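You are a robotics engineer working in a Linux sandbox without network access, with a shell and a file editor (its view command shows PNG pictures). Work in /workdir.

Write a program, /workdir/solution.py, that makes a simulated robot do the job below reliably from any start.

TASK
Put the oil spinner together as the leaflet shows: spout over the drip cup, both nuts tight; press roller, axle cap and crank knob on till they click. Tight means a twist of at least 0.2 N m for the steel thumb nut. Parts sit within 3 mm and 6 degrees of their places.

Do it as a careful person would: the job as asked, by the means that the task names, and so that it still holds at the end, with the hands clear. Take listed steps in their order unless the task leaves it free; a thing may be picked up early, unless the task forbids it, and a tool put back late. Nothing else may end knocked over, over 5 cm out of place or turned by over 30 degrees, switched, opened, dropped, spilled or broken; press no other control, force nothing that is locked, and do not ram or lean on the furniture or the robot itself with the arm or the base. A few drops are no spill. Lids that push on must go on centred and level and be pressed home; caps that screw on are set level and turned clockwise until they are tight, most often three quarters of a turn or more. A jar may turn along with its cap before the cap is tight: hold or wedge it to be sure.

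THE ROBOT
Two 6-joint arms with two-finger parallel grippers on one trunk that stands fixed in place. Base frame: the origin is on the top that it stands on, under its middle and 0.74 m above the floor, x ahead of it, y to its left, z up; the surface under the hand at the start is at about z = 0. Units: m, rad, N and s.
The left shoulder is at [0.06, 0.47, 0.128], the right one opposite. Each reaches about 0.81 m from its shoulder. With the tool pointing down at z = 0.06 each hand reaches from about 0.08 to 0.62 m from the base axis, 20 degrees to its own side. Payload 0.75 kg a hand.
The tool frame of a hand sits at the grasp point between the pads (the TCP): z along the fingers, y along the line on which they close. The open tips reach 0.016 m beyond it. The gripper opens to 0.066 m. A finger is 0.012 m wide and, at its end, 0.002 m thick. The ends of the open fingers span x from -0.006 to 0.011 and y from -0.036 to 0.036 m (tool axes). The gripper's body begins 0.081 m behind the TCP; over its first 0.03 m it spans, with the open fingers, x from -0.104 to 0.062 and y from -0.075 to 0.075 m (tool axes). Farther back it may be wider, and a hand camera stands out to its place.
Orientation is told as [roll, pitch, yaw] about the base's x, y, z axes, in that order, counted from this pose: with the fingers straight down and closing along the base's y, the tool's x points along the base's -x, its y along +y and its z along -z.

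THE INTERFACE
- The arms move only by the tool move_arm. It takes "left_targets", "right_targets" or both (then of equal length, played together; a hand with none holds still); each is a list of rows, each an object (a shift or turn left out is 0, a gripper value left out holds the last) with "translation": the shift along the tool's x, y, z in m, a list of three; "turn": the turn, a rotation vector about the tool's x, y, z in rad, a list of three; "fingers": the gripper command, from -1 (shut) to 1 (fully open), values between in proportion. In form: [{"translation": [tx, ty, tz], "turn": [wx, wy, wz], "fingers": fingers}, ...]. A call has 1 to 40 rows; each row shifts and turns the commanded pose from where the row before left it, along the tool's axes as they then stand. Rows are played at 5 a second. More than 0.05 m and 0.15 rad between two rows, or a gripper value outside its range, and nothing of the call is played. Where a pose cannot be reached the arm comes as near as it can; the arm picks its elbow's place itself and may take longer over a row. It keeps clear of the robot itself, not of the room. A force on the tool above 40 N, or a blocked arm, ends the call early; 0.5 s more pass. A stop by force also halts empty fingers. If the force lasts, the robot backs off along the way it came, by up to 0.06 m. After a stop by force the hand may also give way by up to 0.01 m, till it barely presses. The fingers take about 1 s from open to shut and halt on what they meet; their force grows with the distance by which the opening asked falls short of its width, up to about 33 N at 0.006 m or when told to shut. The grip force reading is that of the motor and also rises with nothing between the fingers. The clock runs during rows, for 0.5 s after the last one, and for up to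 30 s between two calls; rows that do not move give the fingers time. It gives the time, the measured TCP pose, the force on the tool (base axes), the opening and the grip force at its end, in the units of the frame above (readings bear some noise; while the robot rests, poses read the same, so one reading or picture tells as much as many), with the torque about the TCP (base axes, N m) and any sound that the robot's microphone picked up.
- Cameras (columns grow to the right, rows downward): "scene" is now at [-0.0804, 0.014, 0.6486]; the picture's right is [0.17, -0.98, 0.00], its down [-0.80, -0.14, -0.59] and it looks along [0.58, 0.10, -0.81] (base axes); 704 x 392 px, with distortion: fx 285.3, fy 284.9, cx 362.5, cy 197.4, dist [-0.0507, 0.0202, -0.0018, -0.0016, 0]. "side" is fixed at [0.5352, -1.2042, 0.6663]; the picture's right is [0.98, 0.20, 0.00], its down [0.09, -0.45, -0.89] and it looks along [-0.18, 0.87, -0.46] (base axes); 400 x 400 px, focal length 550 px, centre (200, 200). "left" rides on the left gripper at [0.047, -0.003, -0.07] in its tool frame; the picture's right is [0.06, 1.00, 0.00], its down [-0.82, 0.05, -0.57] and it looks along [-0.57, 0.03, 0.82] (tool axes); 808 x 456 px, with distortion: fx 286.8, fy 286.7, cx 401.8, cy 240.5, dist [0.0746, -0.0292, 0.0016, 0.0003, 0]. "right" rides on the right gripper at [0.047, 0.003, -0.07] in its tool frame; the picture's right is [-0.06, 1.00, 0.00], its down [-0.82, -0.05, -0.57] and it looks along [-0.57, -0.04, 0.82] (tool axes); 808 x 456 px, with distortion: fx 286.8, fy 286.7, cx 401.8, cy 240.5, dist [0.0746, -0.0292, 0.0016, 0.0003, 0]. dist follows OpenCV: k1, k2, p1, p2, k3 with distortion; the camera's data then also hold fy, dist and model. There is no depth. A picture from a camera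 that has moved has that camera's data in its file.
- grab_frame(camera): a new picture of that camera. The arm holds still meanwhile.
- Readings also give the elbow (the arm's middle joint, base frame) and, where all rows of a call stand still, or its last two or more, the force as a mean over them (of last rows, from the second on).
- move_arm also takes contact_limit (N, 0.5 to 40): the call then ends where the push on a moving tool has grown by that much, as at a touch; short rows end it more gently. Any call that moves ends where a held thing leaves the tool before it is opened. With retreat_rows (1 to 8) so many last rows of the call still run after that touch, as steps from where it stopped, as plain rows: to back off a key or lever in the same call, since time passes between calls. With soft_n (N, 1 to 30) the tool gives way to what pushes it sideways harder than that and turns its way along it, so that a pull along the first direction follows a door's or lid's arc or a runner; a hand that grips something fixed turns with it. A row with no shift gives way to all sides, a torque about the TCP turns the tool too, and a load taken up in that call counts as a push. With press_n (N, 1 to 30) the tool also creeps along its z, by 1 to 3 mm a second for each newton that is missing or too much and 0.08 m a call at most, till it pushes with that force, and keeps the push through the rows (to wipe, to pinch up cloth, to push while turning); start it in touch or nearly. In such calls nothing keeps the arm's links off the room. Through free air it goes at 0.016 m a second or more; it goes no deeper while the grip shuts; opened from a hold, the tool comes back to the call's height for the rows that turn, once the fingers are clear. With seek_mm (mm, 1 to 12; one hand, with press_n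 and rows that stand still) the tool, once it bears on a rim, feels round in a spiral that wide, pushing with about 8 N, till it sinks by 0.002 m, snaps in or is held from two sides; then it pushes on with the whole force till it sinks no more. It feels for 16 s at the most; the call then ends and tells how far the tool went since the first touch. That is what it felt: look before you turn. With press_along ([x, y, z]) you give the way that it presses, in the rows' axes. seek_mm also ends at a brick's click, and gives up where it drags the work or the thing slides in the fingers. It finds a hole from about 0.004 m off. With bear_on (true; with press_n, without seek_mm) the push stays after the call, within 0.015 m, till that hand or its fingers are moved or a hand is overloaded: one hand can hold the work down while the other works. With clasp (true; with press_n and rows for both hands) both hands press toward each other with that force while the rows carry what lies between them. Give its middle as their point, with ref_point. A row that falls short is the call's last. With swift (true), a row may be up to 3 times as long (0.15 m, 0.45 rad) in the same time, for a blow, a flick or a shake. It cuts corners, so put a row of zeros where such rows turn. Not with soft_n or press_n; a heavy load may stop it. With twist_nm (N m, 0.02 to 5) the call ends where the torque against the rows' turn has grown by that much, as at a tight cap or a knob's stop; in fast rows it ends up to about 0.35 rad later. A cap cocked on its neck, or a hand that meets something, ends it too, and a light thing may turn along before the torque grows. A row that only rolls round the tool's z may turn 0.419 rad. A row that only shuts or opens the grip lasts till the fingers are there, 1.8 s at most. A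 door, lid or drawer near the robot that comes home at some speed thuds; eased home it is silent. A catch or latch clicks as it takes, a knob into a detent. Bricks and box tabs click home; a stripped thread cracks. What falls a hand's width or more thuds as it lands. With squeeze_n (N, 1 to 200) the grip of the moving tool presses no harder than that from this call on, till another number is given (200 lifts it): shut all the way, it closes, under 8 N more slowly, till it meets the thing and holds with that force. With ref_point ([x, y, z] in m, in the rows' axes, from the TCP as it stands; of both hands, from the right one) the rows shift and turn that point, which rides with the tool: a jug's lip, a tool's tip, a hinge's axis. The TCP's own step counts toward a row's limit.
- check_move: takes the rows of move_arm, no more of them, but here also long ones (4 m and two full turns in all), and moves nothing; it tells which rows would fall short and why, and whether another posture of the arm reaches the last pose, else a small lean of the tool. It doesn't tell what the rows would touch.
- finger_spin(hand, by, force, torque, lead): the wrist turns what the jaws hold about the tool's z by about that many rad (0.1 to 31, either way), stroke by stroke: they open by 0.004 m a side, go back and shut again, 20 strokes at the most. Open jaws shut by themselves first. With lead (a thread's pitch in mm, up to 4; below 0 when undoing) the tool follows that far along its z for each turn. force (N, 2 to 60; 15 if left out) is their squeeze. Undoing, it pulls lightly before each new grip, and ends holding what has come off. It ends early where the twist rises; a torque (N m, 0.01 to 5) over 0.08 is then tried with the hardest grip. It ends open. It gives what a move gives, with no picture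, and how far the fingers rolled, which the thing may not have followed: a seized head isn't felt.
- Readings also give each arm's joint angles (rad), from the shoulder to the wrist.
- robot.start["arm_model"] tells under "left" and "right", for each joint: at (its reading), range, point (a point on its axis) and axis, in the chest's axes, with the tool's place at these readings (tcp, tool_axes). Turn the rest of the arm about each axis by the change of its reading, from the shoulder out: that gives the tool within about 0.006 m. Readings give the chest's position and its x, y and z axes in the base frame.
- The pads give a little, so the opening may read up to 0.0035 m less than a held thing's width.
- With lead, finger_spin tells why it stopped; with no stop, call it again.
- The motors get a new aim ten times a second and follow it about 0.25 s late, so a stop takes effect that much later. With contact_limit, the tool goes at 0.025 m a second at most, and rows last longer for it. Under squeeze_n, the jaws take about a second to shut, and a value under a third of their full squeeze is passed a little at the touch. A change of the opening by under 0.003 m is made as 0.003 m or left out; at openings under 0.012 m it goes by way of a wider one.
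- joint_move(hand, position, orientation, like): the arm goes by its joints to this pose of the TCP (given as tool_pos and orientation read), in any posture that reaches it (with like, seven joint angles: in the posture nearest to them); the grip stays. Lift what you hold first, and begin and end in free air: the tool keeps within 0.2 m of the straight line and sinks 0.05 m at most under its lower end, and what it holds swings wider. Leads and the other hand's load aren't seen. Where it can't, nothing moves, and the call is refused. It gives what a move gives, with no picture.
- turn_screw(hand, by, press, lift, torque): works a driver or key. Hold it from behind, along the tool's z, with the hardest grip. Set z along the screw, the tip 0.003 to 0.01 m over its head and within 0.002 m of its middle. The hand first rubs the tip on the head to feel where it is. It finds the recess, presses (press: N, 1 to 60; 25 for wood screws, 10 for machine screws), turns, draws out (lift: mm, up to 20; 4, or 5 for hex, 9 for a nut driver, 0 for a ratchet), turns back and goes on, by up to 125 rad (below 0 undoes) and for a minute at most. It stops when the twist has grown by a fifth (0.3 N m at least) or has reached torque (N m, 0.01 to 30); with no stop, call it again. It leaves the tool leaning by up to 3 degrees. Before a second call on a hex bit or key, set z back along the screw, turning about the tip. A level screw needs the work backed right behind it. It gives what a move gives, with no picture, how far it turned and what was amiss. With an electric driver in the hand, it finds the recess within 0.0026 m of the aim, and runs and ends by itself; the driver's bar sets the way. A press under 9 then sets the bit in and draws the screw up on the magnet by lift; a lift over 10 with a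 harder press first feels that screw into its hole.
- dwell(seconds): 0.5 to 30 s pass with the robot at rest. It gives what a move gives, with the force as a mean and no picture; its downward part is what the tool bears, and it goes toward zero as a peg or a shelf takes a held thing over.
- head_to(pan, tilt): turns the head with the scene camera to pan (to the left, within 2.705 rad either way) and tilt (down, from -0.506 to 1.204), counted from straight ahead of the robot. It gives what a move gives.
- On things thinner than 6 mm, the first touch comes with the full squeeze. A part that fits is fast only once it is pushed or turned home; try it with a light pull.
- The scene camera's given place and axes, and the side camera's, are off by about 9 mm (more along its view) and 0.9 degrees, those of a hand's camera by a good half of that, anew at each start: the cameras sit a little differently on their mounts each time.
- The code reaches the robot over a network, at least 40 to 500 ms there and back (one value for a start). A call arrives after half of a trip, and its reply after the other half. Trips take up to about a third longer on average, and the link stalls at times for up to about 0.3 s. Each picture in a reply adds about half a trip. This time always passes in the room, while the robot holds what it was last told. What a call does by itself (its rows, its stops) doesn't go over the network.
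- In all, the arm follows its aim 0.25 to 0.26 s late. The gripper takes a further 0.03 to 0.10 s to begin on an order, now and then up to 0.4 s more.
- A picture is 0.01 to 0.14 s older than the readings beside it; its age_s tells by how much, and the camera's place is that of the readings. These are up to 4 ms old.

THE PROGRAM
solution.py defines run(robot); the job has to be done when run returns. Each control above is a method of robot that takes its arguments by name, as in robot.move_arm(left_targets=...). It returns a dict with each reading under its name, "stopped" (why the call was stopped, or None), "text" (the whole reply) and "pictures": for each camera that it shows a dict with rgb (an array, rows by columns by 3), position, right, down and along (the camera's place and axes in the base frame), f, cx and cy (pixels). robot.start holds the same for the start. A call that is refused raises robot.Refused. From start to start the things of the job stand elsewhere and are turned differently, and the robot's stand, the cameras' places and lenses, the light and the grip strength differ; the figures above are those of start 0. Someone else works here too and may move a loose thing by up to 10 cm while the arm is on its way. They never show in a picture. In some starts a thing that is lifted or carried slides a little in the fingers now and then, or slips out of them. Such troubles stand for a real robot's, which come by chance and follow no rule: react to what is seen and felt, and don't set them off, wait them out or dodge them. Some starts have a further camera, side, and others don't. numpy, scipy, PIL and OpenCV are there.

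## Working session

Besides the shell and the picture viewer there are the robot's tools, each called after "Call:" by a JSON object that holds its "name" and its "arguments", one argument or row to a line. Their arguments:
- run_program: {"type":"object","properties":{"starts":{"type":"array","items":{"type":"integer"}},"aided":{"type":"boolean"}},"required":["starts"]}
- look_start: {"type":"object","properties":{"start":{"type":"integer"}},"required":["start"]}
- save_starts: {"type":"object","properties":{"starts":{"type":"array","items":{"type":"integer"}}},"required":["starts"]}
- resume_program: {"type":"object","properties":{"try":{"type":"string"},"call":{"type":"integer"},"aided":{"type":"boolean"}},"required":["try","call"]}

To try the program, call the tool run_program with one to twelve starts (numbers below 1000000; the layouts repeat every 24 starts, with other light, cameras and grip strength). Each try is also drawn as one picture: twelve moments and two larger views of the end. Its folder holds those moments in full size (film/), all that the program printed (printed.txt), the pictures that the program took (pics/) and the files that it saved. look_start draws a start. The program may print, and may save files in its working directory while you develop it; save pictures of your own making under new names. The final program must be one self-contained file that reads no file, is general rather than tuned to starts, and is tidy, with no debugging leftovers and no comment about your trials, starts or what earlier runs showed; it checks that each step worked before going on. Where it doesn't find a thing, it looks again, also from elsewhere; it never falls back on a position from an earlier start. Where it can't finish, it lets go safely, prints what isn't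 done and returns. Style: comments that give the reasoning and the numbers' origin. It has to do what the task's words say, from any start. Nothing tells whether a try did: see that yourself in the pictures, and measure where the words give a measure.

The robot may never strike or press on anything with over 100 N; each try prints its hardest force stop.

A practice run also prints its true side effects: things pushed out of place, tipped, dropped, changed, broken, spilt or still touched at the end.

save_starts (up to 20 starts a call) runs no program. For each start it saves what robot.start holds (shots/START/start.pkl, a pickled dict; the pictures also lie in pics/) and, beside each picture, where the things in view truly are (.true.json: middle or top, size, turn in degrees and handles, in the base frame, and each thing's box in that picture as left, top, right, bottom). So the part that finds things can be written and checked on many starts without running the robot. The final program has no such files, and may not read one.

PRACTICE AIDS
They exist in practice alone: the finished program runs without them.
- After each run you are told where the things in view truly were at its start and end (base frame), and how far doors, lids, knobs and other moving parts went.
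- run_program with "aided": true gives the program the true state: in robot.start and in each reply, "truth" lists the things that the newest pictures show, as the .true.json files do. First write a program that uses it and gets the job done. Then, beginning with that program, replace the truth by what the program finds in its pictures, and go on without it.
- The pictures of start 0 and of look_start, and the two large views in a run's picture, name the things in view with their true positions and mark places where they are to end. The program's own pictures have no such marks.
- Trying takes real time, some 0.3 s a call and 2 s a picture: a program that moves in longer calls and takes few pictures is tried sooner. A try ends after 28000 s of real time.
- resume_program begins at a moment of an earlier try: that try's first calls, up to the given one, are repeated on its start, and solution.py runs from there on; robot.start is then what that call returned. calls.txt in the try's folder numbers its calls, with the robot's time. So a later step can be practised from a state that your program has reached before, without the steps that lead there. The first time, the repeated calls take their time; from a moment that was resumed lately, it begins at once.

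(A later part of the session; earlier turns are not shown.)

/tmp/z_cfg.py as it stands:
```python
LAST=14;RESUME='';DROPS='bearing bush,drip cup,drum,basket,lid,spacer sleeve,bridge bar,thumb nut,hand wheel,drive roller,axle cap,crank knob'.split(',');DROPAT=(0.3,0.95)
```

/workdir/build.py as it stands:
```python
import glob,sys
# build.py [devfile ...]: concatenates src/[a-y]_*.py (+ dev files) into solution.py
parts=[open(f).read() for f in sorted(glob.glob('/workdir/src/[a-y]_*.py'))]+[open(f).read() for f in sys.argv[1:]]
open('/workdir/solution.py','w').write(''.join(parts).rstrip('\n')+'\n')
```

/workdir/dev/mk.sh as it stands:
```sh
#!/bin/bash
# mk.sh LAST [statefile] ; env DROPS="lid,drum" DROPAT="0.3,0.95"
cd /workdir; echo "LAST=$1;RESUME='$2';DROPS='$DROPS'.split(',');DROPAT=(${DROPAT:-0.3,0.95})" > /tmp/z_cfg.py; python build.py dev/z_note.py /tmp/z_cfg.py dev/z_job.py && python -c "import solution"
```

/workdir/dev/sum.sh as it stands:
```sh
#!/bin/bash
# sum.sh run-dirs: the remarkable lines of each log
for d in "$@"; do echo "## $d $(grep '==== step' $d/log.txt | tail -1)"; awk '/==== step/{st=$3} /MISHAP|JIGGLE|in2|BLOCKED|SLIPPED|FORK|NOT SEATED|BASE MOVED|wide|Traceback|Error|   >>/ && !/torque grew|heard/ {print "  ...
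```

Call:
{"name": "run_program", "arguments": {
  "starts": [5,6,7,8],
  "aided": true
}}

```text
start 5: the program ran to its end; ended at 1473 s after 635 calls; force stops 0; side effects: none; picture: runs/030_start5/film.png
truly, at the start (base frame, m): spinner base middle [0.242, 0.029, 0.084], turned -20.0 degrees; drip cup middle [0.235, -0.247, 0.014], turned -129.0 degrees; bearing bush middle [0.395, -0.278, 0.005], turned 21.0 degrees; spinner drum middle [0.565, 0.355, 0.04], turned -33.0 degrees; spinner basket middle [0.28, 0.26, 0.048], turned 85.0 degrees; spinner lid middle [0.228, 0.488, 0.011], turned 122.0 degrees; spacer sleeve middle [0.113, -0.265, 0.02], turned 64.0 degrees; spacer sleeve middle [0.173, -0.181, 0.02], turned 122.0 degrees; bridge bar middle [0.472, -0.237, 0.021], turned -83.0 degrees; hand wheel middle [0.37, -0.175, 0.013], turned -70.0 degrees; steel thumb nut middle [0.171, -0.376, 0.007], turned 127.0 degrees; steel thumb nut middle [0.343, -0.424, 0.007], turned -173.0 degrees; drive roller middle [0.491, 0.079, 0.009], turned -157.0 degrees; axle cap middle [0.115, -0.339, 0.007], turned -26.0 degrees; crank knob middle [0.424, 0.3, 0.009], turned -135.0 degrees; oil spinner leaflet middle [0.627, -0.009, 0.133], turned -91.0 degrees
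truly, at the end (base frame, m): spinner base middle [0.242, 0.029, 0.084], turned -20.0 degrees; drip cup middle [0.218, -0.034, 0.028], turned -146.0 degrees; bearing bush middle [0.256, 0.067, 0.071], turned 33.0 degrees; spinner drum middle [0.241, 0.159, 0.073], turned -14.0 degrees; spinner basket middle [0.288, 0.286, 0.048], turned 82.0 degrees; spinner lid middle [0.228, 0.488, 0.011], turned 122.0 degrees; spacer sleeve middle [0.113, -0.265, 0.02], turned 64.0 degrees; spacer sleeve middle [0.173, -0.181, 0.02], turned 122.0 degrees; bridge bar middle [0.472, -0.237, 0.021], turned -83.0 degrees; hand wheel middle [0.37, -0.175, 0.013], turned -70.0 degrees; steel thumb nut middle [0.171, -0.376, 0.007], turned 127.0 degrees; steel thumb nut middle [0.343, -0.424, 0.007], turned -173.0 degrees; drive roller middle [0.491, 0.079, 0.009], turned -157.0 degrees; axle cap middle [0.115, -0.339, 0.007], turned -26.0 degrees; crank knob middle [0.424, 0.3, 0.009], turned -135.0 degrees
Trouble: dropped on purpose.
Trouble: dropped on purpose.
Trouble: dropped on purpose.
Trouble: the drum is nowhere to be seen.
Trouble: the drum is nowhere to be seen.
Trouble: the drum is nowhere to be seen.
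Trouble: the drum is nowhere to be seen.
Trouble: the drum is nowhere to be seen.
Trouble: the drum is nowhere to be seen.
Traceback (most recent call last):
  File "solution.py", line 2481, in run
    assert b.persist(b.do,STEPS[k])
           ~~~~~~~~~^^^^^^^^^^^^^^^
AssertionError

start 6: the program ran to its end; ended at 1066 s after 501 calls; force stops 0; side effects: none; picture: runs/030_start6/film.png
truly, at the start (base frame, m): spinner base middle [0.344, 0.024, 0.084], turned -88.0 degrees; drip cup middle [0.156, 0.033, 0.014], turned 6.0 degrees; bearing bush middle [0.217, -0.366, 0.005], turned -60.0 degrees; spinner drum middle [0.472, 0.307, 0.04], turned -165.0 degrees; spinner basket middle [0.242, 0.302, 0.048], turned -113.0 degrees; spinner lid middle [0.473, 0.544, 0.011], turned -82.0 degrees; spacer sleeve middle [0.486, 0.004, 0.02], turned 176.0 degrees; spacer sleeve middle [0.184, -0.053, 0.02], turned 17.0 degrees; bridge bar middle [0.513, -0.361, 0.021], turned -44.0 degrees; hand wheel middle [0.362, -0.185, 0.013], turned 31.0 degrees; steel thumb nut middle [0.276, -0.166, 0.007], turned -72.0 degrees; steel thumb nut middle [0.276, -0.287, 0.007], turned -15.0 degrees; drive roller middle [0.291, -0.339, 0.009], turned 39.0 degrees; axle cap middle [0.302, -0.436, 0.007], turned -151.0 degrees; crank knob middle [0.632, 0.363, 0.009], turned 62.0 degrees; oil spinner leaflet middle [0.634, -0.01, 0.133], turned -90.0 degrees
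truly, at the end (base frame, m): spinner base middle [0.344, 0.024, 0.084], turned -88.0 degrees; drip cup middle [0.277, 0.021, 0.028], turned 46.0 degrees; bearing bush middle [0.385, 0.026, 0.071], turned -133.0 degrees; spinner drum middle [0.554, 0.25, 0.062], turned 38.0 degrees; spinner basket middle [0.242, 0.302, 0.048], turned -113.0 degrees; spinner lid middle [0.473, 0.544, 0.011], turned -82.0 degrees; spacer sleeve middle [0.143, 0.162, 0.009], turned 112.0 degrees; spacer sleeve middle [0.184, -0.053, 0.02], turned 17.0 degrees; bridge bar middle [0.513, -0.361, 0.021], turned -44.0 degrees; hand wheel middle [0.362, -0.185, 0.013], turned 31.0 degrees; steel thumb nut middle [0.276, -0.166, 0.007], turned -72.0 degrees; steel thumb nut middle [0.276, -0.287, 0.007], turned -15.0 degrees; drive roller middle [0.291, -0.339, 0.009], turned 39.0 degrees; axle cap middle [0.302, -0.436, 0.007], turned -151.0 degrees; crank knob middle [0.632, 0.363, 0.009], turned 62.0 degrees; oil spinner leaflet middle [0.645, -0.011, 0.133], turned -92.0 degrees
Trouble: dropped on purpose.
Trouble: dropped on purpose.
Trouble: the drip cup is no longer where it was.
Trouble: dropped on purpose.
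Trouble: the drum is nowhere to be seen.
Trouble: the drum is nowhere to be seen.
Trouble: the drum is nowhere to be seen.
Trouble: the drum is nowhere to be seen.
Trouble: the drum is no longer where it was.
Trouble: the drum is no longer where it was.
Traceback (most recent call last):
  File "solution.py", line 2481, in run
    assert b.persist(b.do,STEPS[k])
           ~~~~~~~~~^^^^^^^^^^^^^^^
AssertionError

start 7: the program ran to its end; ended at 468 s after 209 calls; force stops 0; side effects: none; picture: runs/030_start7/film.png
truly, at the start (base frame, m): spinner base middle [0.295, 0.029, 0.084], turned 90.0 degrees; drip cup middle [0.04, -0.122, 0.014], turned 105.0 degrees; bearing bush middle [0.156, -0.045, 0.005], turned 54.0 degrees; spinner drum middle [0.469, 0.354, 0.04], turned -142.0 degrees; spinner basket middle [0.188, 0.314, 0.048], turned -172.0 degrees; spinner lid middle [0.296, 0.485, 0.011], turned -76.0 degrees; spacer sleeve middle [0.524, -0.289, 0.02], turned -128.0 degrees; spacer sleeve middle [0.193, -0.299, 0.02], turned 70.0 degrees; bridge bar middle [0.524, -0.351, 0.021], turned -2.0 degrees; hand wheel middle [0.382, -0.196, 0.013], turned -169.0 degrees; steel thumb nut middle [0.032, -0.198, 0.007], turned -108.0 degrees; steel thumb nut middle [0.495, -0.415, 0.007], turned 17.0 degrees; drive roller middle [0.301, -0.348, 0.009], turned -60.0 degrees; axle cap middle [0.454, -0.009, 0.007], turned 6.0 degrees; crank knob middle [0.427, 0.512, 0.009], turned 131.0 degrees; oil spinner leaflet middle [0.634, -0.01, 0.133], turned -90.0 degrees
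truly, at the end (base frame, m): spinner base middle [0.295, 0.029, 0.084], turned 90.0 degrees; drip cup middle [0.334, -0.011, 0.037], turned 94.0 degrees; bearing bush middle [0.254, 0.029, 0.071], turned -179.0 degrees; spinner drum middle [0.469, 0.354, 0.04], turned -142.0 degrees; spinner basket middle [0.188, 0.314, 0.048], turned -172.0 degrees; spinner lid middle [0.296, 0.485, 0.011], turned -76.0 degrees; spacer sleeve middle [0.524, -0.289, 0.02], turned -128.0 degrees; spacer sleeve middle [0.193, -0.299, 0.02], turned 70.0 degrees; bridge bar middle [0.524, -0.351, 0.021], turned -2.0 degrees; hand wheel middle [0.382, -0.196, 0.013], turned -169.0 degrees; steel thumb nut middle [0.032, -0.198, 0.007], turned -108.0 degrees; steel thumb nut middle [0.495, -0.415, 0.007], turned 17.0 degrees; drive roller middle [0.301, -0.348, 0.009], turned -60.0 degrees; axle cap middle [0.454, -0.009, 0.007], turned 6.0 degrees; crank knob middle [0.427, 0.512, 0.009], turned 131.0 degrees
Trouble: dropped on purpose.
Trouble: the bearing bush has turned in the fingers.
Trouble: dropped on purpose.
Trouble: the fingers did not shut on the drip cup.
Trouble: the drip cup is no longer where it was.
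Trouble: no grip takes the drip cup to its place.
Trouble: no grip takes the drip cup to its place.
Trouble: no grip takes the drip cup to its place.
Trouble: no grip takes the drip cup to its place.
Traceback (most recent call last):
  File "solution.py", line 2481, in run
    assert b.persist(b.do,STEPS[k])
           ~~~~~~~~~^^^^^^^^^^^^^^^
AssertionError

start 8: the program ran to its end; ended at 1091 s after 436 calls; force stops 0; side effects: none; picture: runs/030_start8/film.png
truly, at the start (base frame, m): spinner base middle [0.335, 0.034, 0.084], turned -89.0 degrees; drip cup middle [0.47, -0.262, 0.014], turned -112.0 degrees; bearing bush middle [0.267, -0.33, 0.005], turned 74.0 degrees; spinner drum middle [0.523, 0.314, 0.04], turned -103.0 degrees; spinner basket middle [0.327, 0.255, 0.048], turned -83.0 degrees; spinner lid middle [0.283, 0.507, 0.011], turned 126.0 degrees; spacer sleeve middle [0.036, -0.115, 0.02], turned 116.0 degrees; spacer sleeve middle [0.349, -0.302, 0.02], turned 102.0 degrees; bridge bar middle [0.567, -0.373, 0.021], turned -102.0 degrees; hand wheel middle [0.257, -0.183, 0.013], turned 105.0 degrees; steel thumb nut middle [0.469, -0.158, 0.007], turned -79.0 degrees; steel thumb nut middle [0.454, -0.384, 0.007], turned -178.0 degrees; drive roller middle [0.477, -0.047, 0.009], turned 129.0 degrees; axle cap middle [0.199, -0.309, 0.007], turned -171.0 degrees; crank knob middle [0.462, 0.528, 0.009], turned -70.0 degrees; oil spinner leaflet middle [0.634, -0.01, 0.133], turned -90.0 degrees
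truly, at the end (base frame, m): spinner base middle [0.335, 0.034, 0.084], turned -89.0 degrees; drip cup middle [0.267, 0.036, 0.032], turned -127.0 degrees; bearing bush middle [0.375, 0.035, 0.071], turned 76.0 degrees; spinner drum middle [0.249, 0.14, 0.057], turned -117.0 degrees; spinner basket middle [0.327, 0.255, 0.048], turned -83.0 degrees; spinner lid middle [0.283, 0.507, 0.011], turned 126.0 degrees; spacer sleeve middle [0.036, -0.115, 0.02], turned 116.0 degrees; spacer sleeve middle [0.349, -0.302, 0.02], turned 102.0 degrees; bridge bar middle [0.567, -0.373, 0.021], turned -102.0 degrees; hand wheel middle [0.257, -0.183, 0.013], turned 105.0 degrees; steel thumb nut middle [0.469, -0.158, 0.007], turned -79.0 degrees; steel thumb nut middle [0.454, -0.384, 0.007], turned -178.0 degrees; drive roller middle [0.477, -0.047, 0.009], turned 129.0 degrees; axle cap middle [0.199, -0.309, 0.007], turned -171.0 degrees; crank knob middle [0.462, 0.528, 0.009], turned -70.0 degrees; oil spinner leaflet middle [0.634, -0.01, 0.133], turned -90.0 degrees
Trouble: dropped on purpose.
Trouble: dropped on purpose.
Trouble: dropped on purpose.
Trouble: the drum is no longer where it was.
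Trouble: the drum is nowhere to be seen.
Trouble: the drum is no longer where it was.
Trouble: the drum is nowhere to be seen.
Trouble: the drum is nowhere to be seen.
Trouble: the drum is no longer where it was.
Traceback (most recent call last):
  File "solution.py", line 2481, in run
    assert b.persist(b.do,STEPS[k])
           ~~~~~~~~~^^^^^^^^^^^^^^^
AssertionError
```

```bash
cd /workdir; for s in 5 6 7 8; do echo "## $s"; grep -A0 "DROPPED\|TRUE\|^fallen\|^found.*\(drum\|cup\)\|==== step\|MISHAP" runs/030_start$s/log.txt | sed 's/  */ /g' | cut -c1-130 | tail -n +3 | head -26; done; for s in 5 6 7 8; do ls runs/030_start$s/pics/*scene.png | tail -1; done | xargs python -c "
import sys,cv2,numpy as np
im=[cv2.resize(cv2.imread(f)[20:330,120:640],None,fx=1.5,fy=1.5,interpolation=cv2.INTER_CUBIC) for f in sys.argv[1:]]
cv2.imwrite('/tmp/m.jpg',np.vstack([np.hstack(im[:2]),np.hstack(im[2:])]))"
```

```text
## 5
--
==== step 0 call 68 time 131.70 cpu 29.75
--
 >> DROPPED bearing bush 10 [267.57 13.33 159.52] [ 29.34 -48.93 159.52]
MISHAP dropped on purpose 
--
 TRUE bearing bush [348. -66. 5.] tilt 180 [0.0, 0.01]
--
fallen bearing bush 0.85 [ 0.35 -0.06 0. ] 0.00 False
--
==== step 1 call 114 time 245.20 cpu 40.71
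--
 >> DROPPED drip cup 6 [221.55 -32.22 99.66] [ 1.64 -107.47 99.66]
MISHAP dropped on purpose 
--
 TRUE drip cup [ 229. -103. 14.] tilt 0 [0.0, 0.028]
--
fallen drip cup 0.68 [ 0.23 -0.1 0.01] 3.21 True
--
==== step 2 call 172 time 355.70 cpu 53.37
--
 >> DROPPED drum 21 [221.66 7.02 187.62] [-11.66 -70.55 187.62]
MISHAP dropped on purpose 
--
 TRUE spinner drum [241. 159. 73.] tilt 28 [-0.011, 0.158]
--
## 6
found drip cup 0.50 [0.15 0.03 0.01] 0.00
--
 >> DROPPED spacer sleeve 19 [118.38 215.06 91.99] [-198.21 -257.81 91.99]
MISHAP dropped on purpose 
--
==== step 0 call 83 time 161.50 cpu 33.00
--
 TRUE bearing bush [ 217. -366. 5.] tilt 0 [0.0, 0.01]
--
fallen spacer sleeve 0.93 [0.14 0.16 0.01] 90.00 False
--
==== step 1 call 112 time 223.10 cpu 42.06
--
 >> DROPPED drip cup 13 [271.84 22.19 97.78] [ 0.12 -111.48 97.78]
MISHAP dropped on purpose 
--
 TRUE drip cup [204. 20. 23.] tilt 82 [-0.013, 0.058]
--
fallen drip cup 0.64 [0.2 0.02 0.02] 82.15 True
--
MISHAP the drip cup is no longer where it was 
--
 TRUE drip cup [ 95. -242. 23.] tilt 82 [-0.009, 0.055]
--
fallen drip cup 0.67 [ 0.09 -0.24 0.02] 82.09 True
--
## 7
found drip cup 0.45 [ 0.04 -0.12 0.01] 0.00
--
==== step 0 call 68 time 137.40 cpu 29.83
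--
 >> DROPPED bearing bush 5 [189.76 -1.44 130.76] [-31.1 64.59 130.76]
MISHAP dropped on purpose 
--
 TRUE bearing bush [147. -7. 5.] tilt 0 [0.0, 0.01]
--
fallen bearing bush 0.79 [ 0.15 -0.01 0.01] 0.00 False
--
MISHAP the bearing bush has turned in the fingers 
--
==== step 1 call 145 time 299.10 cpu 42.23
--
 >> DROPPED drip cup 21 [345.27 -8.14 161.18] [-37.66 -90.93 161.18]
MISHAP dropped on purpose 
--
 TRUE drip cup [330. -14. 37.] tilt 82 [0.0, 0.074]
--
fallen drip cup 0.69 [ 0.33 -0.01 0.04] 81.61 True
--
MISHAP the fingers did not shut on the drip cup 
--
MISHAP the drip cup is no longer where it was 
--
## 8
found drip cup 0.43 [ 0.48 -0.26 0.01] 0.00
--
==== step 0 call 68 time 135.10 cpu 30.18
--
 >> DROPPED bearing bush 14 [381.62 25.35 138.72] [ 9.08 -1.07 138.72]
MISHAP dropped on purpose 
--
 TRUE bearing bush [334. -36. 19.] tilt 0 [0.014, 0.024]
--
fallen bearing bush 0.59 [ 0.34 -0.04 0.02] 0.00 False
--
==== step 1 call 112 time 242.20 cpu 40.66
--
 >> DROPPED drip cup 10 [ 412.39 -175.08 224.06] [209.88 27.18 224.06]
MISHAP dropped on purpose 
--
 TRUE drip cup [ 425. -317. 14.] tilt 0 [0.0, 0.028]
--
found drip cup 0.40 [ 0.43 -0.32 0.01] 0.00
--
==== step 2 call 154 time 338.70 cpu 52.56
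--
 >> DROPPED drum 23 [352.03 95.99 188.52] [-61.93 -29.77 188.52]
MISHAP dropped on purpose 
--
 TRUE spinner drum [249. 140. 57.] tilt 18 [-0.014, 0.128]
```

View /tmp/m.jpg

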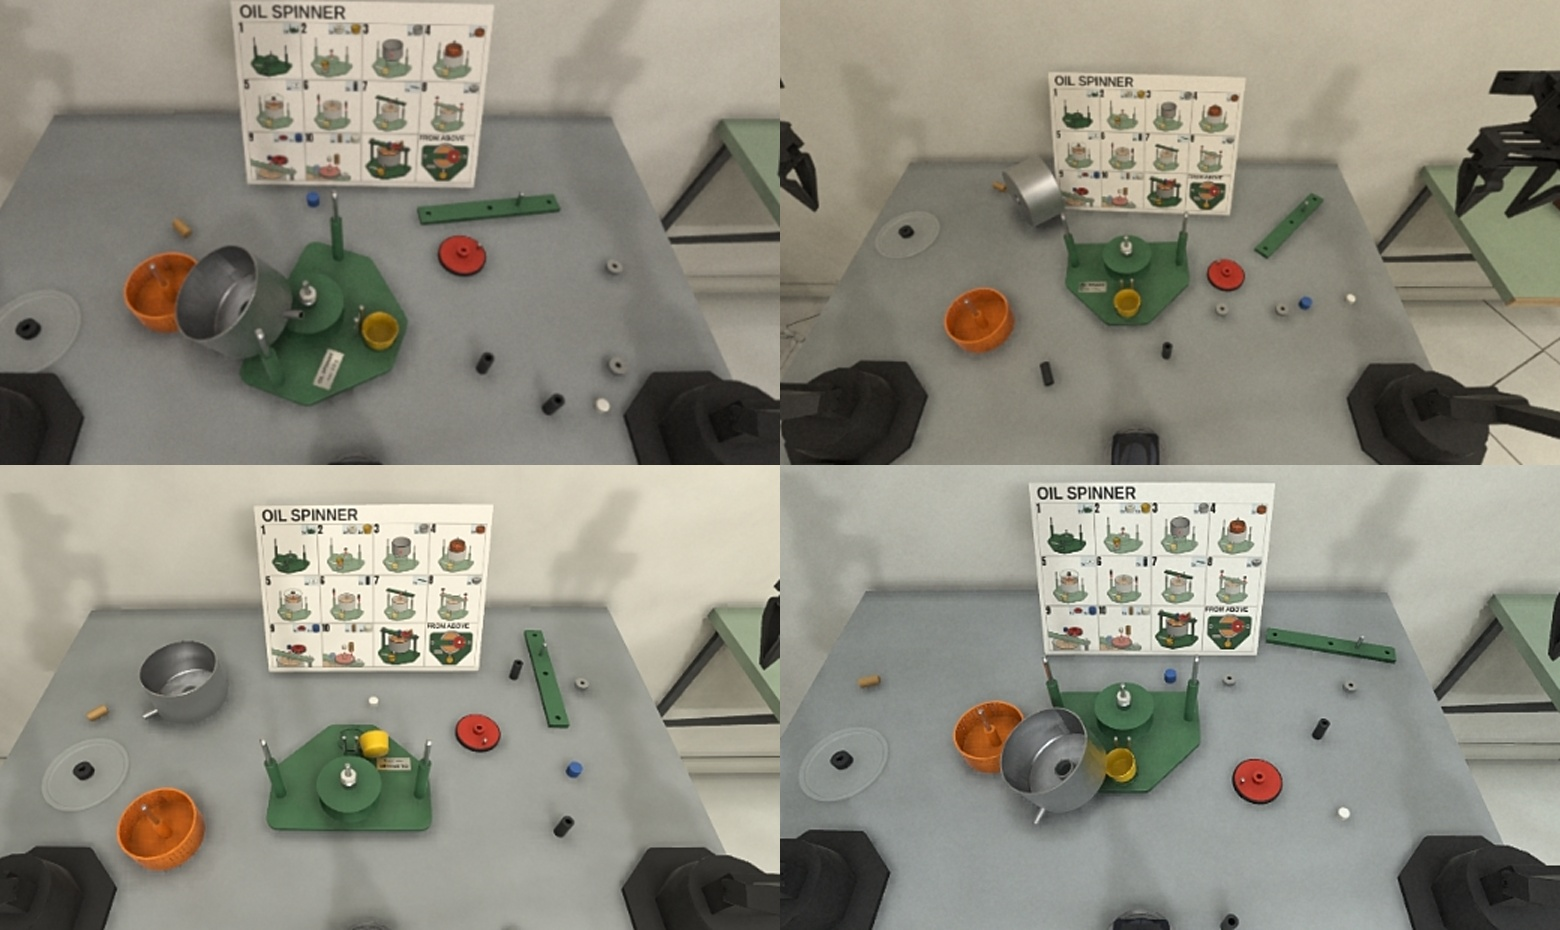

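```bash
cd /workdir; for d in runs/01[5-9]_* runs/02[0-9]_*; do [ -f $d/log.txt ] || continue; g=$(grep -c "^gripped" $d/log.txt); [ $g -gt 3 ] && echo "$(basename $d) carries $g slips $(grep -c SLIPPED $d/log.txt) left $(grep -c 'MISHAP.*\(held thing left\|has left the\)' $d/log.txt) moved $(grep -c 'no longer where' $d/log.txt)"; done; grep -B6 -A3 "held thing left" runs/0[12]*_start*/log.txt | grep -v 028_start1 | grep "left the\|gripped\| T " | cut -c1-190 | head -20
```

```text
017_start0 carries 4 slips 0 left 0 moved 0
018_start0 carries 4 slips 0 left 0 moved 0
020_start0 carries 4 slips 0 left 0 moved 0
023_start0 carries 12 slips 3 left 1 moved 1
023_start10 carries 13 slips 2 left 0 moved 0
026_start0 carries 11 slips 8 left 0 moved 1
026_start9 carries 11 slips 3 left 0 moved 1
027_start0 carries 16 slips 5 left 0 moved 1
027_start10 carries 6 slips 3 left 1 moved 0
027_start5 carries 9 slips 2 left 0 moved 0
027_start9 carries 8 slips 1 left 0 moved 0
028_start1 carries 14 slips 5 left 2 moved 2
028_start2 carries 21 slips 6 left 0 moved 1
028_start3 carries 15 slips 2 left 0 moved 0
028_start4 carries 19 slips 12 left 0 moved 1
runs/023_start0/log.txt-gripped drum 2.70 33.50
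runs/023_start0/log.txt-      T [-256.74  200.11   40.  ] tilt 0 yaw 187.00 [0.0, 0.081] B [0.325, 0.033] -88.00  inhand err [10.04  4.34 -0.25]
runs/023_start0/log.txt:   >> 115 move_arm stopped in row 6 (left hand): the held thing left the tool; the commanded pose is now the measured one
runs/023_start0/log.txt:MISHAP stopped in row 6 (left hand): the held thing left the tool; the commanded pose is now the measured one
runs/023_start0/log.txt:   >> 427 move_arm stopped in row 9 (right hand): the held thing left the tool; the commanded pose is now the measured one
runs/023_start0/log.txt:stroke 0.63 39.87 stopped in row 9 (right hand): the held thing left the tool; the commanded pose is now the measured one [0.25, -0.08, 0.0] [1.1, 1.2, 1.5] [ 0.77 -0
runs/023_start10/log.txt:   >> 340 move_arm stopped in row 1 (left hand): the held thing left the tool; the commanded pose is now the measured one
runs/026_start9/log.txt:   >> 352 move_arm stopped in row 16 (left hand): the held thing left the tool
runs/026_start9/log.txt-      T [-112.86   -0.01  165.  ] tilt 0 yaw 45.00 [0.158, 0.172] B [0.408, 0.073] -85.00 
runs/027_start10/log.txt-gripped lid 28.60 22.10
runs/027_start10/log.txt-      T [-92.38 465.53  11.  ] tilt 0 yaw 47.00 [0.0, 0.021] B [0.382, -0.017] 2.00  inhand err [ 0.08 -0.27 -0.16]
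runs/027_start10/log.txt:   >> 196 move_arm stopped in row 22 (left hand): the held thing left the tool
runs/027_start10/log.txt:MISHAP stopped in row 22 (left hand): the held thing left the tool; the commanded pose is now the measured one
runs/027_start10/log.txt-      T [ 27.16  49.11 144.  ] tilt 34 yaw -13.00 [0.085, 0.204] B [0.382, -0.017] 2.00 
runs/027_start10/log.txt-      T [ 27.16  49.11 144.  ] tilt 34 yaw -13.00 [0.085, 0.204] B [0.382, -0.017] 2.00 
```

```bash
cd /workdir; dev/mk.sh 14
```

```text
(no output)
```

Call:
{"name": "run_program", "arguments": {
  "starts": [5,6,7,8,9,10,11,25],
  "aided": true
}}

```text
start 5: the program ran to its end; ended at 1511 s after 837 calls; force stops 0; side effects: none; picture: runs/031_start5/film.png
truly, at the start (base frame, m): spinner base middle [0.242, 0.029, 0.084], turned -20.0 degrees; drip cup middle [0.235, -0.247, 0.014], turned -129.0 degrees; bearing bush middle [0.395, -0.278, 0.005], turned 21.0 degrees; spinner drum middle [0.565, 0.355, 0.04], turned -33.0 degrees; spinner basket middle [0.28, 0.26, 0.048], turned 85.0 degrees; spinner lid middle [0.228, 0.488, 0.011], turned 122.0 degrees; spacer sleeve middle [0.113, -0.265, 0.02], turned 64.0 degrees; spacer sleeve middle [0.173, -0.181, 0.02], turned 122.0 degrees; bridge bar middle [0.472, -0.237, 0.021], turned -83.0 degrees; hand wheel middle [0.37, -0.175, 0.013], turned -70.0 degrees; steel thumb nut middle [0.171, -0.376, 0.007], turned 127.0 degrees; steel thumb nut middle [0.343, -0.424, 0.007], turned -173.0 degrees; drive roller middle [0.491, 0.079, 0.009], turned -157.0 degrees; axle cap middle [0.115, -0.339, 0.007], turned -26.0 degrees; crank knob middle [0.424, 0.3, 0.009], turned -135.0 degrees; oil spinner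 leaflet middle [0.627, -0.009, 0.133], turned -91.0 degrees
truly, at the end (base frame, m): spinner base middle [0.242, 0.029, 0.084], turned -21.0 degrees; drip cup middle [0.217, -0.034, 0.028], turned -120.0 degrees; spinner drum middle [0.252, 0.055, 0.09], turned -23.0 degrees; spinner basket middle [0.256, 0.068, 0.124], turned 63.0 degrees; spinner lid middle [0.256, 0.067, 0.135], turned 73.0 degrees; spacer sleeve middle [0.361, 0.026, 0.128], turned 57.0 degrees; spacer sleeve middle [0.152, 0.107, 0.128], turned 131.0 degrees; bridge bar middle [0.256, 0.068, 0.168], turned -21.0 degrees; hand wheel middle [0.305, 0.049, 0.17], turned -20.0 degrees; steel thumb nut middle [0.152, 0.108, 0.165], turned -167.0 degrees; steel thumb nut middle [0.361, 0.027, 0.165], turned -175.0 degrees; drive roller middle [0.256, 0.068, 0.168], turned 48.0 degrees; axle cap middle [0.304, 0.049, 0.187], turned -162.0 degrees; crank knob middle [0.332, 0.039, 0.187], turned 23.0 degrees
Trouble: the lid has turned in the fingers.
Trouble: the bridge bar does not go all the way down.
Trouble: the crank knob has turned in the fingers.

start 6: the program ran to its end; ended at 1002 s after 618 calls; force stops 0; side effects: none; picture: runs/031_start6/film.png
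truly, at the start (base frame, m): spinner base middle [0.344, 0.024, 0.084], turned -88.0 degrees; drip cup middle [0.156, 0.033, 0.014], turned 6.0 degrees; bearing bush middle [0.217, -0.366, 0.005], turned -60.0 degrees; spinner drum middle [0.472, 0.307, 0.04], turned -165.0 degrees; spinner basket middle [0.242, 0.302, 0.048], turned -113.0 degrees; spinner lid middle [0.473, 0.544, 0.011], turned -82.0 degrees; spacer sleeve middle [0.486, 0.004, 0.02], turned 176.0 degrees; spacer sleeve middle [0.184, -0.053, 0.02], turned 17.0 degrees; bridge bar middle [0.513, -0.361, 0.021], turned -44.0 degrees; hand wheel middle [0.362, -0.185, 0.013], turned 31.0 degrees; steel thumb nut middle [0.276, -0.166, 0.007], turned -72.0 degrees; steel thumb nut middle [0.276, -0.287, 0.007], turned -15.0 degrees; drive roller middle [0.291, -0.339, 0.009], turned 39.0 degrees; axle cap middle [0.302, -0.436, 0.007], turned -151.0 degrees; crank knob middle [0.632, 0.363, 0.009], turned 62.0 degrees; oil spinner leaflet middle [0.634, -0.01, 0.133], turned -90.0 degrees
truly, at the end (base frame, m): spinner base middle [0.344, 0.024, 0.084], turned -88.0 degrees; drip cup middle [0.277, 0.022, 0.028], turned 81.0 degrees; bearing bush middle [0.386, 0.025, 0.071], turned 46.0 degrees; spinner drum middle [0.373, 0.024, 0.09], turned -89.0 degrees; spinner basket middle [0.385, 0.025, 0.124], turned -126.0 degrees; spinner lid middle [0.386, 0.026, 0.135], turned -156.0 degrees; spacer sleeve middle [0.382, 0.137, 0.128], turned -136.0 degrees; spacer sleeve middle [0.388, -0.087, 0.128], turned -26.0 degrees; bridge bar middle [0.385, 0.025, 0.168], turned -88.0 degrees; hand wheel middle [0.387, -0.026, 0.17], turned -86.0 degrees; steel thumb nut middle [0.382, 0.137, 0.165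], turned 153.0 degrees; steel thumb nut middle [0.389, -0.087, 0.165], turned 102.0 degrees; drive roller middle [0.385, 0.025, 0.168], turned 115.0 degrees; axle cap middle [0.386, -0.026, 0.187], turned -90.0 degrees; crank knob middle [0.389, -0.055, 0.187], turned -132.0 degrees
Trouble: the bearing bush has turned in the fingers.
Trouble: the crank knob lies the other way round.
Trouble: the crank knob lies the other way round.

start 7: the program ran to its end; ended at 1164 s after 624 calls; force stops 0; side effects: none; picture: runs/031_start7/film.png
truly, at the start (base frame, m): spinner base middle [0.295, 0.029, 0.084], turned 90.0 degrees; drip cup middle [0.04, -0.122, 0.014], turned 105.0 degrees; bearing bush middle [0.156, -0.045, 0.005], turned 54.0 degrees; spinner drum middle [0.469, 0.354, 0.04], turned -142.0 degrees; spinner basket middle [0.188, 0.314, 0.048], turned -172.0 degrees; spinner lid middle [0.296, 0.485, 0.011], turned -76.0 degrees; spacer sleeve middle [0.524, -0.289, 0.02], turned -128.0 degrees; spacer sleeve middle [0.193, -0.299, 0.02], turned 70.0 degrees; bridge bar middle [0.524, -0.351, 0.021], turned -2.0 degrees; hand wheel middle [0.382, -0.196, 0.013], turned -169.0 degrees; steel thumb nut middle [0.032, -0.198, 0.007], turned -108.0 degrees; steel thumb nut middle [0.495, -0.415, 0.007], turned 17.0 degrees; drive roller middle [0.301, -0.348, 0.009], turned -60.0 degrees; axle cap middle [0.454, -0.009, 0.007], turned 6.0 degrees; crank knob middle [0.427, 0.512, 0.009], turned 131.0 degrees; oil spinner leaflet middle [0.634, -0.01, 0.133], turned -90.0 degrees
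truly, at the end (base frame, m): spinner base middle [0.294, 0.028, 0.084], turned 90.0 degrees; drip cup middle [0.362, 0.028, 0.028], turned 15.0 degrees; bearing bush middle [0.253, 0.028, 0.071], turned 84.0 degrees; spinner drum middle [0.267, 0.027, 0.09], turned 89.0 degrees; spinner basket middle [0.253, 0.028, 0.124], turned 158.0 degrees; spinner lid middle [0.254, 0.028, 0.135], turned -166.0 degrees; spacer sleeve middle [0.254, 0.141, 0.128], turned -38.0 degrees; spacer sleeve middle [0.253, -0.084, 0.128], turned 101.0 degrees; bridge bar middle [0.253, 0.027, 0.168], turned 90.0 degrees; hand wheel middle [0.253, 0.079, 0.17], turned 87.0 degrees; steel thumb nut middle [0.253, -0.084, 0.165], turned -18.0 degrees; steel thumb nut middle [0.254, 0.14, 0.165], turned -130.0 degrees; drive roller middle [0.253, 0.028, 0.168], turned 0.0 degrees; axle cap middle [0.253, 0.079, 0.187], turned 5.0 degrees; crank knob middle [0.254, 0.108, 0.187], turned 89.0 degrees

start 8: the program ran to its end; ended at 1003 s after 533 calls; force stops 0; side effects: none; picture: runs/031_start8/film.png
truly, at the start (base frame, m): spinner base middle [0.335, 0.034, 0.084], turned -89.0 degrees; drip cup middle [0.47, -0.262, 0.014], turned -112.0 degrees; bearing bush middle [0.267, -0.33, 0.005], turned 74.0 degrees; spinner drum middle [0.523, 0.314, 0.04], turned -103.0 degrees; spinner basket middle [0.327, 0.255, 0.048], turned -83.0 degrees; spinner lid middle [0.283, 0.507, 0.011], turned 126.0 degrees; spacer sleeve middle [0.036, -0.115, 0.02], turned 116.0 degrees; spacer sleeve middle [0.349, -0.302, 0.02], turned 102.0 degrees; bridge bar middle [0.567, -0.373, 0.021], turned -102.0 degrees; hand wheel middle [0.257, -0.183, 0.013], turned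 105.0 degrees; steel thumb nut middle [0.469, -0.158, 0.007], turned -79.0 degrees; steel thumb nut middle [0.454, -0.384, 0.007], turned -178.0 degrees; drive roller middle [0.477, -0.047, 0.009], turned 129.0 degrees; axle cap middle [0.199, -0.309, 0.007], turned -171.0 degrees; crank knob middle [0.462, 0.528, 0.009], turned -70.0 degrees; oil spinner leaflet middle [0.634, -0.01, 0.133], turned -90.0 degrees
truly, at the end (base frame, m): spinner base middle [0.334, 0.034, 0.084], turned -90.0 degrees; drip cup middle [0.267, 0.035, 0.028], turned -142.0 degrees; bearing bush middle [0.375, 0.034, 0.071], turned 75.0 degrees; spinner drum middle [0.362, 0.033, 0.09], turned -90.0 degrees; spinner basket middle [0.375, 0.034, 0.124], turned -99.0 degrees; spinner lid middle [0.375, 0.034, 0.135], turned 82.0 degrees; spacer sleeve middle [0.374, 0.147, 0.128], turned 162.0 degrees; spacer sleeve middle [0.374, -0.078, 0.128], turned 102.0 degrees; bridge bar middle [0.375, 0.034, 0.168], turned -90.0 degrees; hand wheel middle [0.374, -0.017, 0.17], turned -89.0 degrees; steel thumb nut middle [0.375, 0.146, 0.165], turned 131.0 degrees; steel thumb nut middle [0.374, -0.078, 0.165], turned -9.0 degrees; drive roller middle [0.375, 0.034, 0.168], turned 114.0 degrees; axle cap middle [0.374, -0.017, 0.187], turned -155.0 degrees; crank knob middle [0.375, -0.046, 0.187], turned 93.0 degrees

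start 9: the program ran to its end; ended at 1451 s after 824 calls; force stops 0; side effects: none; picture: runs/031_start9/film.png
truly, at the start (base frame, m): spinner base middle [0.403, 0.069, 0.084], turned -82.0 degrees; drip cup middle [0.111, -0.074, 0.014], turned -22.0 degrees; bearing bush middle [0.246, -0.04, 0.005], turned 30.0 degrees; spinner drum middle [0.572, 0.307, 0.04], turned 89.0 degrees; spinner basket middle [0.177, 0.208, 0.048], turned -46.0 degrees; spinner lid middle [0.309, 0.477, 0.011], turned -80.0 degrees; spacer sleeve middle [0.424, -0.157, 0.02], turned -120.0 degrees; spacer sleeve middle [0.239, -0.113, 0.02], turned 152.0 degrees; bridge bar middle [0.204, -0.333, 0.021], turned 177.0 degrees; hand wheel middle [0.409, -0.232, 0.013], turned 79.0 degrees; steel thumb nut middle [0.307, -0.273, 0.007], turned -70.0 degrees; steel thumb nut middle [0.519, -0.277, 0.007], turned 82.0 degrees; drive roller middle [0.372, -0.348, 0.009], turned 93.0 degrees; axle cap middle [0.169, -0.2, 0.007], turned 10.0 degrees; crank knob middle [0.48, 0.436, 0.009], turned -170.0 degrees; oil spinner leaflet middle [0.634, -0.01, 0.133], turned -90.0 degrees
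truly, at the end (base frame, m): spinner base middle [0.403, 0.068, 0.084], turned -82.0 degrees; drip cup middle [0.336, 0.059, 0.028], turned 46.0 degrees; bearing bush middle [0.444, 0.073, 0.071], turned 53.0 degrees; spinner drum middle [0.431, 0.071, 0.09], turned -82.0 degrees; spinner basket middle [0.444, 0.073, 0.124], turned -39.0 degrees; spinner lid middle [0.443, 0.073, 0.135], turned -118.0 degrees; spacer sleeve middle [0.429, 0.184, 0.128], turned 158.0 degrees; spacer sleeve middle [0.459, -0.038, 0.128], turned 129.0 degrees; bridge bar middle [0.443, 0.072, 0.168], turned -82.0 degrees; hand wheel middle [0.45, 0.021, 0.17], turned -82.0 degrees; steel thumb nut middle [0.459, -0.038, 0.165], turned -10.0 degrees; steel thumb nut middle [0.429, 0.184, 0.165], turned -35.0 degrees; drive roller middle [0.444, 0.073, 0.168], turned 131.0 degrees; axle cap middle [0.45, 0.021, 0.187], turned -95.0 degrees; crank knob middle [0.454, -0.008, 0.187], turned 35.0 degrees
Trouble: the fingers did not shut on the nut.
Trouble: the fingers did not shut on the axle cap.
Trouble: the fingers did not shut on the axle cap.
Trouble: the axle cap is no longer where it was.
Trouble: the crank knob is no longer where it was.

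start 10: the program ran to its end; ended at 947 s after 575 calls; force stops 0; side effects: none; picture: runs/031_start10/film.png
truly, at the start (base frame, m): spinner base middle [0.382, -0.017, 0.084], turned 2.0 degrees; drip cup middle [0.093, -0.211, 0.014], turned 156.0 degrees; bearing bush middle [0.606, -0.294, 0.005], turned 151.0 degrees; spinner drum middle [0.482, 0.322, 0.04], turned -172.0 degrees; spinner basket middle [0.281, 0.261, 0.048], turned 141.0 degrees; spinner lid middle [0.272, 0.487, 0.011], turned 49.0 degrees; spacer sleeve middle [0.502, -0.34, 0.02], turned 131.0 degrees; spacer sleeve middle [0.154, -0.146, 0.02], turned -170.0 degrees; bridge bar middle [0.533, -0.4, 0.021], turned -175.0 degrees; hand wheel middle [0.395, -0.242, 0.013], turned -9.0 degrees; steel thumb nut middle [0.314, -0.34, 0.007], turned -125.0 degrees; steel thumb nut middle [0.248, -0.472, 0.007], turned -95.0 degrees; drive roller middle [0.205, -0.194, 0.009], turned 7.0 degrees; axle cap middle [0.215, -0.129, 0.007], turned -28.0 degrees; crank knob middle [0.607, 0.421, 0.009], turned -127.0 degrees; oil spinner leaflet middle [0.634, -0.01, 0.133], turned -90.0 degrees
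truly, at the end (base frame, m): spinner base middle [0.381, -0.016, 0.084], turned 1.0 degrees; drip cup middle [0.383, -0.084, 0.028], turned 171.0 degrees; bearing bush middle [0.38, 0.025, 0.071], turned -164.0 degrees; spinner drum middle [0.381, 0.012, 0.09], turned 1.0 degrees; spinner basket middle [0.38, 0.025, 0.124], turned 128.0 degrees; spinner lid middle [0.381, 0.025, 0.135], turned -13.0 degrees; spacer sleeve middle [0.492, 0.027, 0.128], turned 55.0 degrees; spacer sleeve middle [0.268, 0.022, 0.128], turned -138.0 degrees; bridge bar middle [0.38, 0.025, 0.168], turned 1.0 degrees; hand wheel middle [0.395, -0.242, 0.013], turned -9.0 degrees; steel thumb nut middle [0.268, 0.022, 0.165], turned 54.0 degrees; steel thumb nut middle [0.506, 0.034, 0.171], turned -37.0 degrees; drive roller middle [0.205, -0.194, 0.009], turned 7.0 degrees; axle cap middle [0.215, -0.129, 0.007], turned -28.0 degrees; crank knob middle [0.607, 0.421, 0.009], turned -127.0 degrees; oil spinner leaflet middle [0.634, -0.01, 0.133], turned -90.0 degrees
Trouble: stopped in row 5 (left hand): the held thing left the tool; the commanded pose is now the measured one.
Trouble: the fingers did not shut on the nut.
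Trouble: the fingers did not shut on the nut.
Trouble: the fingers did not shut on the nut.
Trouble: the fingers did not shut on the nut.
Trouble: the fingers did not shut on the nut.
Trouble: the fingers did not shut on the nut.
Trouble: the thumb nut does not sit in its place.
Traceback (most recent call last):
  File "solution.py", line 2481, in run
    assert b.persist(b.do,STEPS[k])
           ~~~~~~~~~^^^^^^^^^^^^^^^
AssertionError

start 11: the program ran to its end; ended at 1042 s after 595 calls; force stops 0; side effects: none; picture: runs/031_start11/film.png
truly, at the start (base frame, m): spinner base middle [0.284, 0.05, 0.084], turned -90.0 degrees; drip cup middle [0.427, -0.29, 0.014], turned -155.0 degrees; bearing bush middle [0.306, -0.109, 0.005], turned -16.0 degrees; spinner drum middle [0.385, 0.303, 0.04], turned -172.0 degrees; spinner basket middle [0.055, 0.171, 0.048], turned 25.0 degrees; spinner lid middle [0.434, 0.502, 0.011], turned -17.0 degrees; spacer sleeve middle [0.08, -0.017, 0.02], turned -105.0 degrees; spacer sleeve middle [0.392, -0.359, 0.02], turned -120.0 degrees; bridge bar middle [0.442, -0.09, 0.021], turned -95.0 degrees; hand wheel middle [0.313, -0.186, 0.013], turned -93.0 degrees; steel thumb nut middle [0.231, -0.215, 0.007], turned -17.0 degrees; steel thumb nut middle [0.069, -0.141, 0.007], turned 30.0 degrees; drive roller middle [0.142, -0.265, 0.009], turned -43.0 degrees; axle cap middle [0.368, -0.424, 0.007], turned 164.0 degrees; crank knob middle [0.438, 0.148, 0.009], turned 138.0 degrees; oil spinner leaflet middle [0.584, -0.01, 0.133], turned -90.0 degrees
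truly, at the end (base frame, m): spinner base middle [0.284, 0.05, 0.084], turned -90.0 degrees; drip cup middle [0.217, 0.051, 0.028], turned 175.0 degrees; bearing bush middle [0.324, 0.05, 0.071], turned -121.0 degrees; spinner drum middle [0.312, 0.051, 0.09], turned -90.0 degrees; spinner basket middle [0.324, 0.05, 0.124], turned 56.0 degrees; spinner lid middle [0.325, 0.051, 0.135], turned -61.0 degrees; spacer sleeve middle [0.325, 0.163, 0.128], turned 30.0 degrees; spacer sleeve middle [0.326, -0.062, 0.128], turned -45.0 degrees; bridge bar middle [0.324, 0.051, 0.168], turned -90.0 degrees; hand wheel middle [0.325, -0.001, 0.17], turned -90.0 degrees; steel thumb nut middle [0.325, 0.162, 0.165], turned 180.0 degrees; steel thumb nut middle [0.325, -0.062, 0.165], turned 178.0 degrees; drive roller middle [0.324, 0.05, 0.168], turned -28.0 degrees; axle cap middle [0.324, 0.0, 0.187], turned -132.0 degrees; crank knob middle [0.231, 0.363, 0.009], turned 120.0 degrees
Trouble: the fingers did not shut on the crank knob.
Trouble: the fingers did not shut on the crank knob.
Trouble: the fingers did not shut on the crank knob.
Trouble: the fingers did not shut on the crank knob.
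Trouble: the fingers did not shut on the crank knob.
Trouble: the fingers did not shut on the crank knob.
Trouble: the fingers did not shut on the crank knob.
Traceback (most recent call last):
  File "solution.py", line 2481, in run
    assert b.persist(b.do,STEPS[k])
           ~~~~~~~~~^^^^^^^^^^^^^^^
AssertionError

start 25: the program ran to its end; ended at 1015 s after 600 calls; force stops 0; side effects: none; picture: runs/031_start25/film.png
truly, at the start (base frame, m): spinner base middle [0.252, 0.002, 0.084], turned -90.0 degrees; drip cup middle [0.229, -0.208, 0.014], turned -106.0 degrees; bearing bush middle [0.371, -0.383, 0.005], turned -14.0 degrees; spinner drum middle [0.462, 0.35, 0.04], turned -4.0 degrees; spinner basket middle [0.226, 0.238, 0.048], turned -126.0 degrees; spinner lid middle [0.503, 0.536, 0.011], turned -86.0 degrees; spacer sleeve middle [0.459, -0.217, 0.02], turned -21.0 degrees; spacer sleeve middle [0.488, -0.142, 0.02], turned 66.0 degrees; bridge bar middle [0.577, -0.386, 0.021], turned 79.0 degrees; hand wheel middle [0.092, -0.325, 0.013], turned 11.0 degrees; steel thumb nut middle [0.486, 0.071, 0.007], turned -150.0 degrees; steel thumb nut middle [0.297, -0.304, 0.007], turned 39.0 degrees; drive roller middle [0.421, 0.004, 0.009], turned 85.0 degrees; axle cap middle [0.436, -0.168, 0.007], turned 104.0 degrees; crank knob middle [0.265, 0.404, 0.009], turned -11.0 degrees; oil spinner leaflet middle [0.634, -0.01, 0.133], turned -90.0 degrees
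truly, at the end (base frame, m): spinner base middle [0.252, 0.002, 0.084], turned -90.0 degrees; drip cup middle [0.184, 0.003, 0.028], turned 165.0 degrees; bearing bush middle [0.293, 0.003, 0.071], turned 105.0 degrees; spinner drum middle [0.28, 0.002, 0.09], turned -90.0 degrees; spinner basket middle [0.292, 0.003, 0.124], turned -125.0 degrees; spinner lid middle [0.293, 0.003, 0.135], turned -168.0 degrees; spacer sleeve middle [0.293, -0.109, 0.128], turned -20.0 degrees; spacer sleeve middle [0.292, 0.115, 0.128], turned 142.0 degrees; bridge bar middle [0.292, 0.003, 0.168], turned -90.0 degrees; hand wheel middle [0.291, -0.048, 0.17], turned -87.0 degrees; steel thumb nut middle [0.292, 0.115, 0.165], turned -25.0 degrees; steel thumb nut middle [0.293, -0.109, 0.165], turned -157.0 degrees; drive roller middle [0.292, 0.003, 0.168], turned 126.0 degrees; axle cap middle [0.292, -0.048, 0.187], turned 90.0 degrees; crank knob middle [0.293, -0.077, 0.187], turned 106.0 degrees
Trouble: the drive roller has turned in the fingers.
```

```bash
cd /workdir; dev/sum.sh runs/031_start* | grep -v "wide" | sed 's/  */ /g' | awk '{k=$1" "$2; if ($2=="BLOCKED"||$2=="SLIPPED"||$2=="JIGGLE"||$2=="in2") {printf "%s%s ", $1, substr($2,1,3)} else print "\n" substr($0,1,130)}' | grep -v '^$' | cut -c1-330
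```

```text
## runs/031_start10 ==== step 9 call 403 time 683.70 cpu 60.33
s2:SLI s4:SLI s4:JIG s4:JIG s6:BLO s6:BLO s6:BLO s6:BLO s6:JIG s7:SLI 
 s8: >> 314 move_arm stopped in row 5 (left hand): the held thing left the tool
 s8: MISHAP stopped in row 5 (left hand): the held thing left the tool; the commanded pose is now the measured one 
s9:SLI 
 s9: MISHAP the fingers did not shut on the nut 
 s9: MISHAP the fingers did not shut on the nut 
 s9: MISHAP the fingers did not shut on the nut 
 s9: MISHAP the fingers did not shut on the nut 
 s9: MISHAP the fingers did not shut on the nut 
 s9: MISHAP the fingers did not shut on the nut 
 s9: NOT SEATED
 s9: MISHAP the thumb nut does not sit in its place 
 s9: Traceback (most recent call last):
 s9: AssertionError
## runs/031_start11 ==== step 13 call 487 time 874.80 cpu 56.36
s2:SLI s7:SLI s9:SLI 
 s13: >> 491 move_arm left hand out of reach, approached as far as the arm can: row 4 (row 4: the arm would meet the robot's body;
 s13: MISHAP the fingers did not shut on the crank knob 
 s13: >> 507 move_arm left hand out of reach, approached as far as the arm can: row 6 (row 6: the arm would meet the robot's body;
 s13: MISHAP the fingers did not shut on the crank knob 
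 s13: >> 523 move_arm left hand out of reach, approached as far as the arm can: row 5 (row 5: the arm would meet the robot's body;
 s13: MISHAP the fingers did not shut on the crank knob 
 s13: MISHAP the fingers did not shut on the crank knob 
 s13: >> 555 move_arm left hand out of reach, approached as far as the arm can: row 5 (row 5: the arm would meet the robot's body;
 s13: >> 562 move_arm left hand out of reach, approached as far as the arm can: row 1 (row 1: the arm would meet the robot's body;
 s13: MISHAP the fingers did not shut on the crank knob 
 s13: MISHAP the fingers did not shut on the crank knob 
 s13: MISHAP the fingers did not shut on the crank knob 
 s13: Traceback (most recent call last):
 s13: AssertionError
## runs/031_start25 ==== step 14 call 597 time 1008.70 cpu 56.79
s0:BLO s2:SLI s5:BLO s5:BLO s5:BLO s11:BLO s11:SLI 
 s11: MISHAP the drive roller has turned in the fingers 
s11:SLI s11:in2 s13:BLO s13:BLO s13:BLO 
## runs/031_start5 ==== step 14 call 834 time 1503.50 cpu 87.76
s0:BLO s2:SLI s4:SLI 
 s4: MISHAP the lid has turned in the fingers 
s7:in2 s7:JIG s7:JIG s7:JIG s7:JIG s7:JIG s7:JIG s7:JIG s7:JIG 
 s7: MISHAP the bridge bar does not go all the way down 
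s7:SLI 
 s9: >> 554 move_arm stopped in row 2 (right hand): the held thing left the tool
s10:JIG s11:BLO s11:BLO s11:BLO s11:BLO s11:in2 s12:in2 
 s12: BASE MOVED 2.46
s13:BLO s13:BLO s13:BLO s13:SLI s13:BLO s13:SLI s13:BLO s13:SLI 
 s13: MISHAP the crank knob has turned in the fingers 
s13:SLI s13:BLO s13:BLO s13:BLO s13:BLO s13:BLO s13:BLO s13:in2 
## runs/031_start6 ==== step 14 call 615 time 995.90 cpu 61.76
s0:SLI s0:in2 s0:BLO s0:SLI 
 s0: MISHAP the bearing bush has turned in the fingers 
s2:SLI s4:JIG s4:JIG s12:BLO s12:BLO s12:BLO 
 s13: MISHAP the crank knob lies the other way round 
 s13: MISHAP the crank knob lies the other way round 
s13:BLO s13:SLI s13:BLO s13:BLO s13:BLO s13:BLO 
## runs/031_start7 ==== step 14 call 621 time 1156.80 cpu 56.33
s0:BLO s2:SLI s4:JIG s4:JIG s4:JIG s4:JIG s4:JIG s6:BLO s6:BLO s7:SLI s7:JIG s7:JIG s11:SLI s11:in2 s11:BLO s11:BLO s11:BLO s11:BLO s12:BLO s12:BLO s12:BLO s12:BLO s13:SLI s13:BLO s13:BLO 
## runs/031_start8 ==== step 14 call 530 time 995.40 cpu 48.70
s2:SLI s6:in2 s12:in2 
## runs/031_start9 ==== step 14 call 821 time 1444.40 cpu 62.43
s2:SLI s6:BLO s7:JIG 
 s9: MISHAP the fingers did not shut on the nut 
 s9: >> 560 move_arm stopped in row 3 (right hand): the held thing left the tool
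 s12: MISHAP the fingers did not shut on the axle cap 
 s12: MISHAP the fingers did not shut on the axle cap 
 s12: MISHAP the axle cap is no longer where it was 
s12:BLO s12:SLI 
 s13: MISHAP the crank knob is no longer where it was 
```

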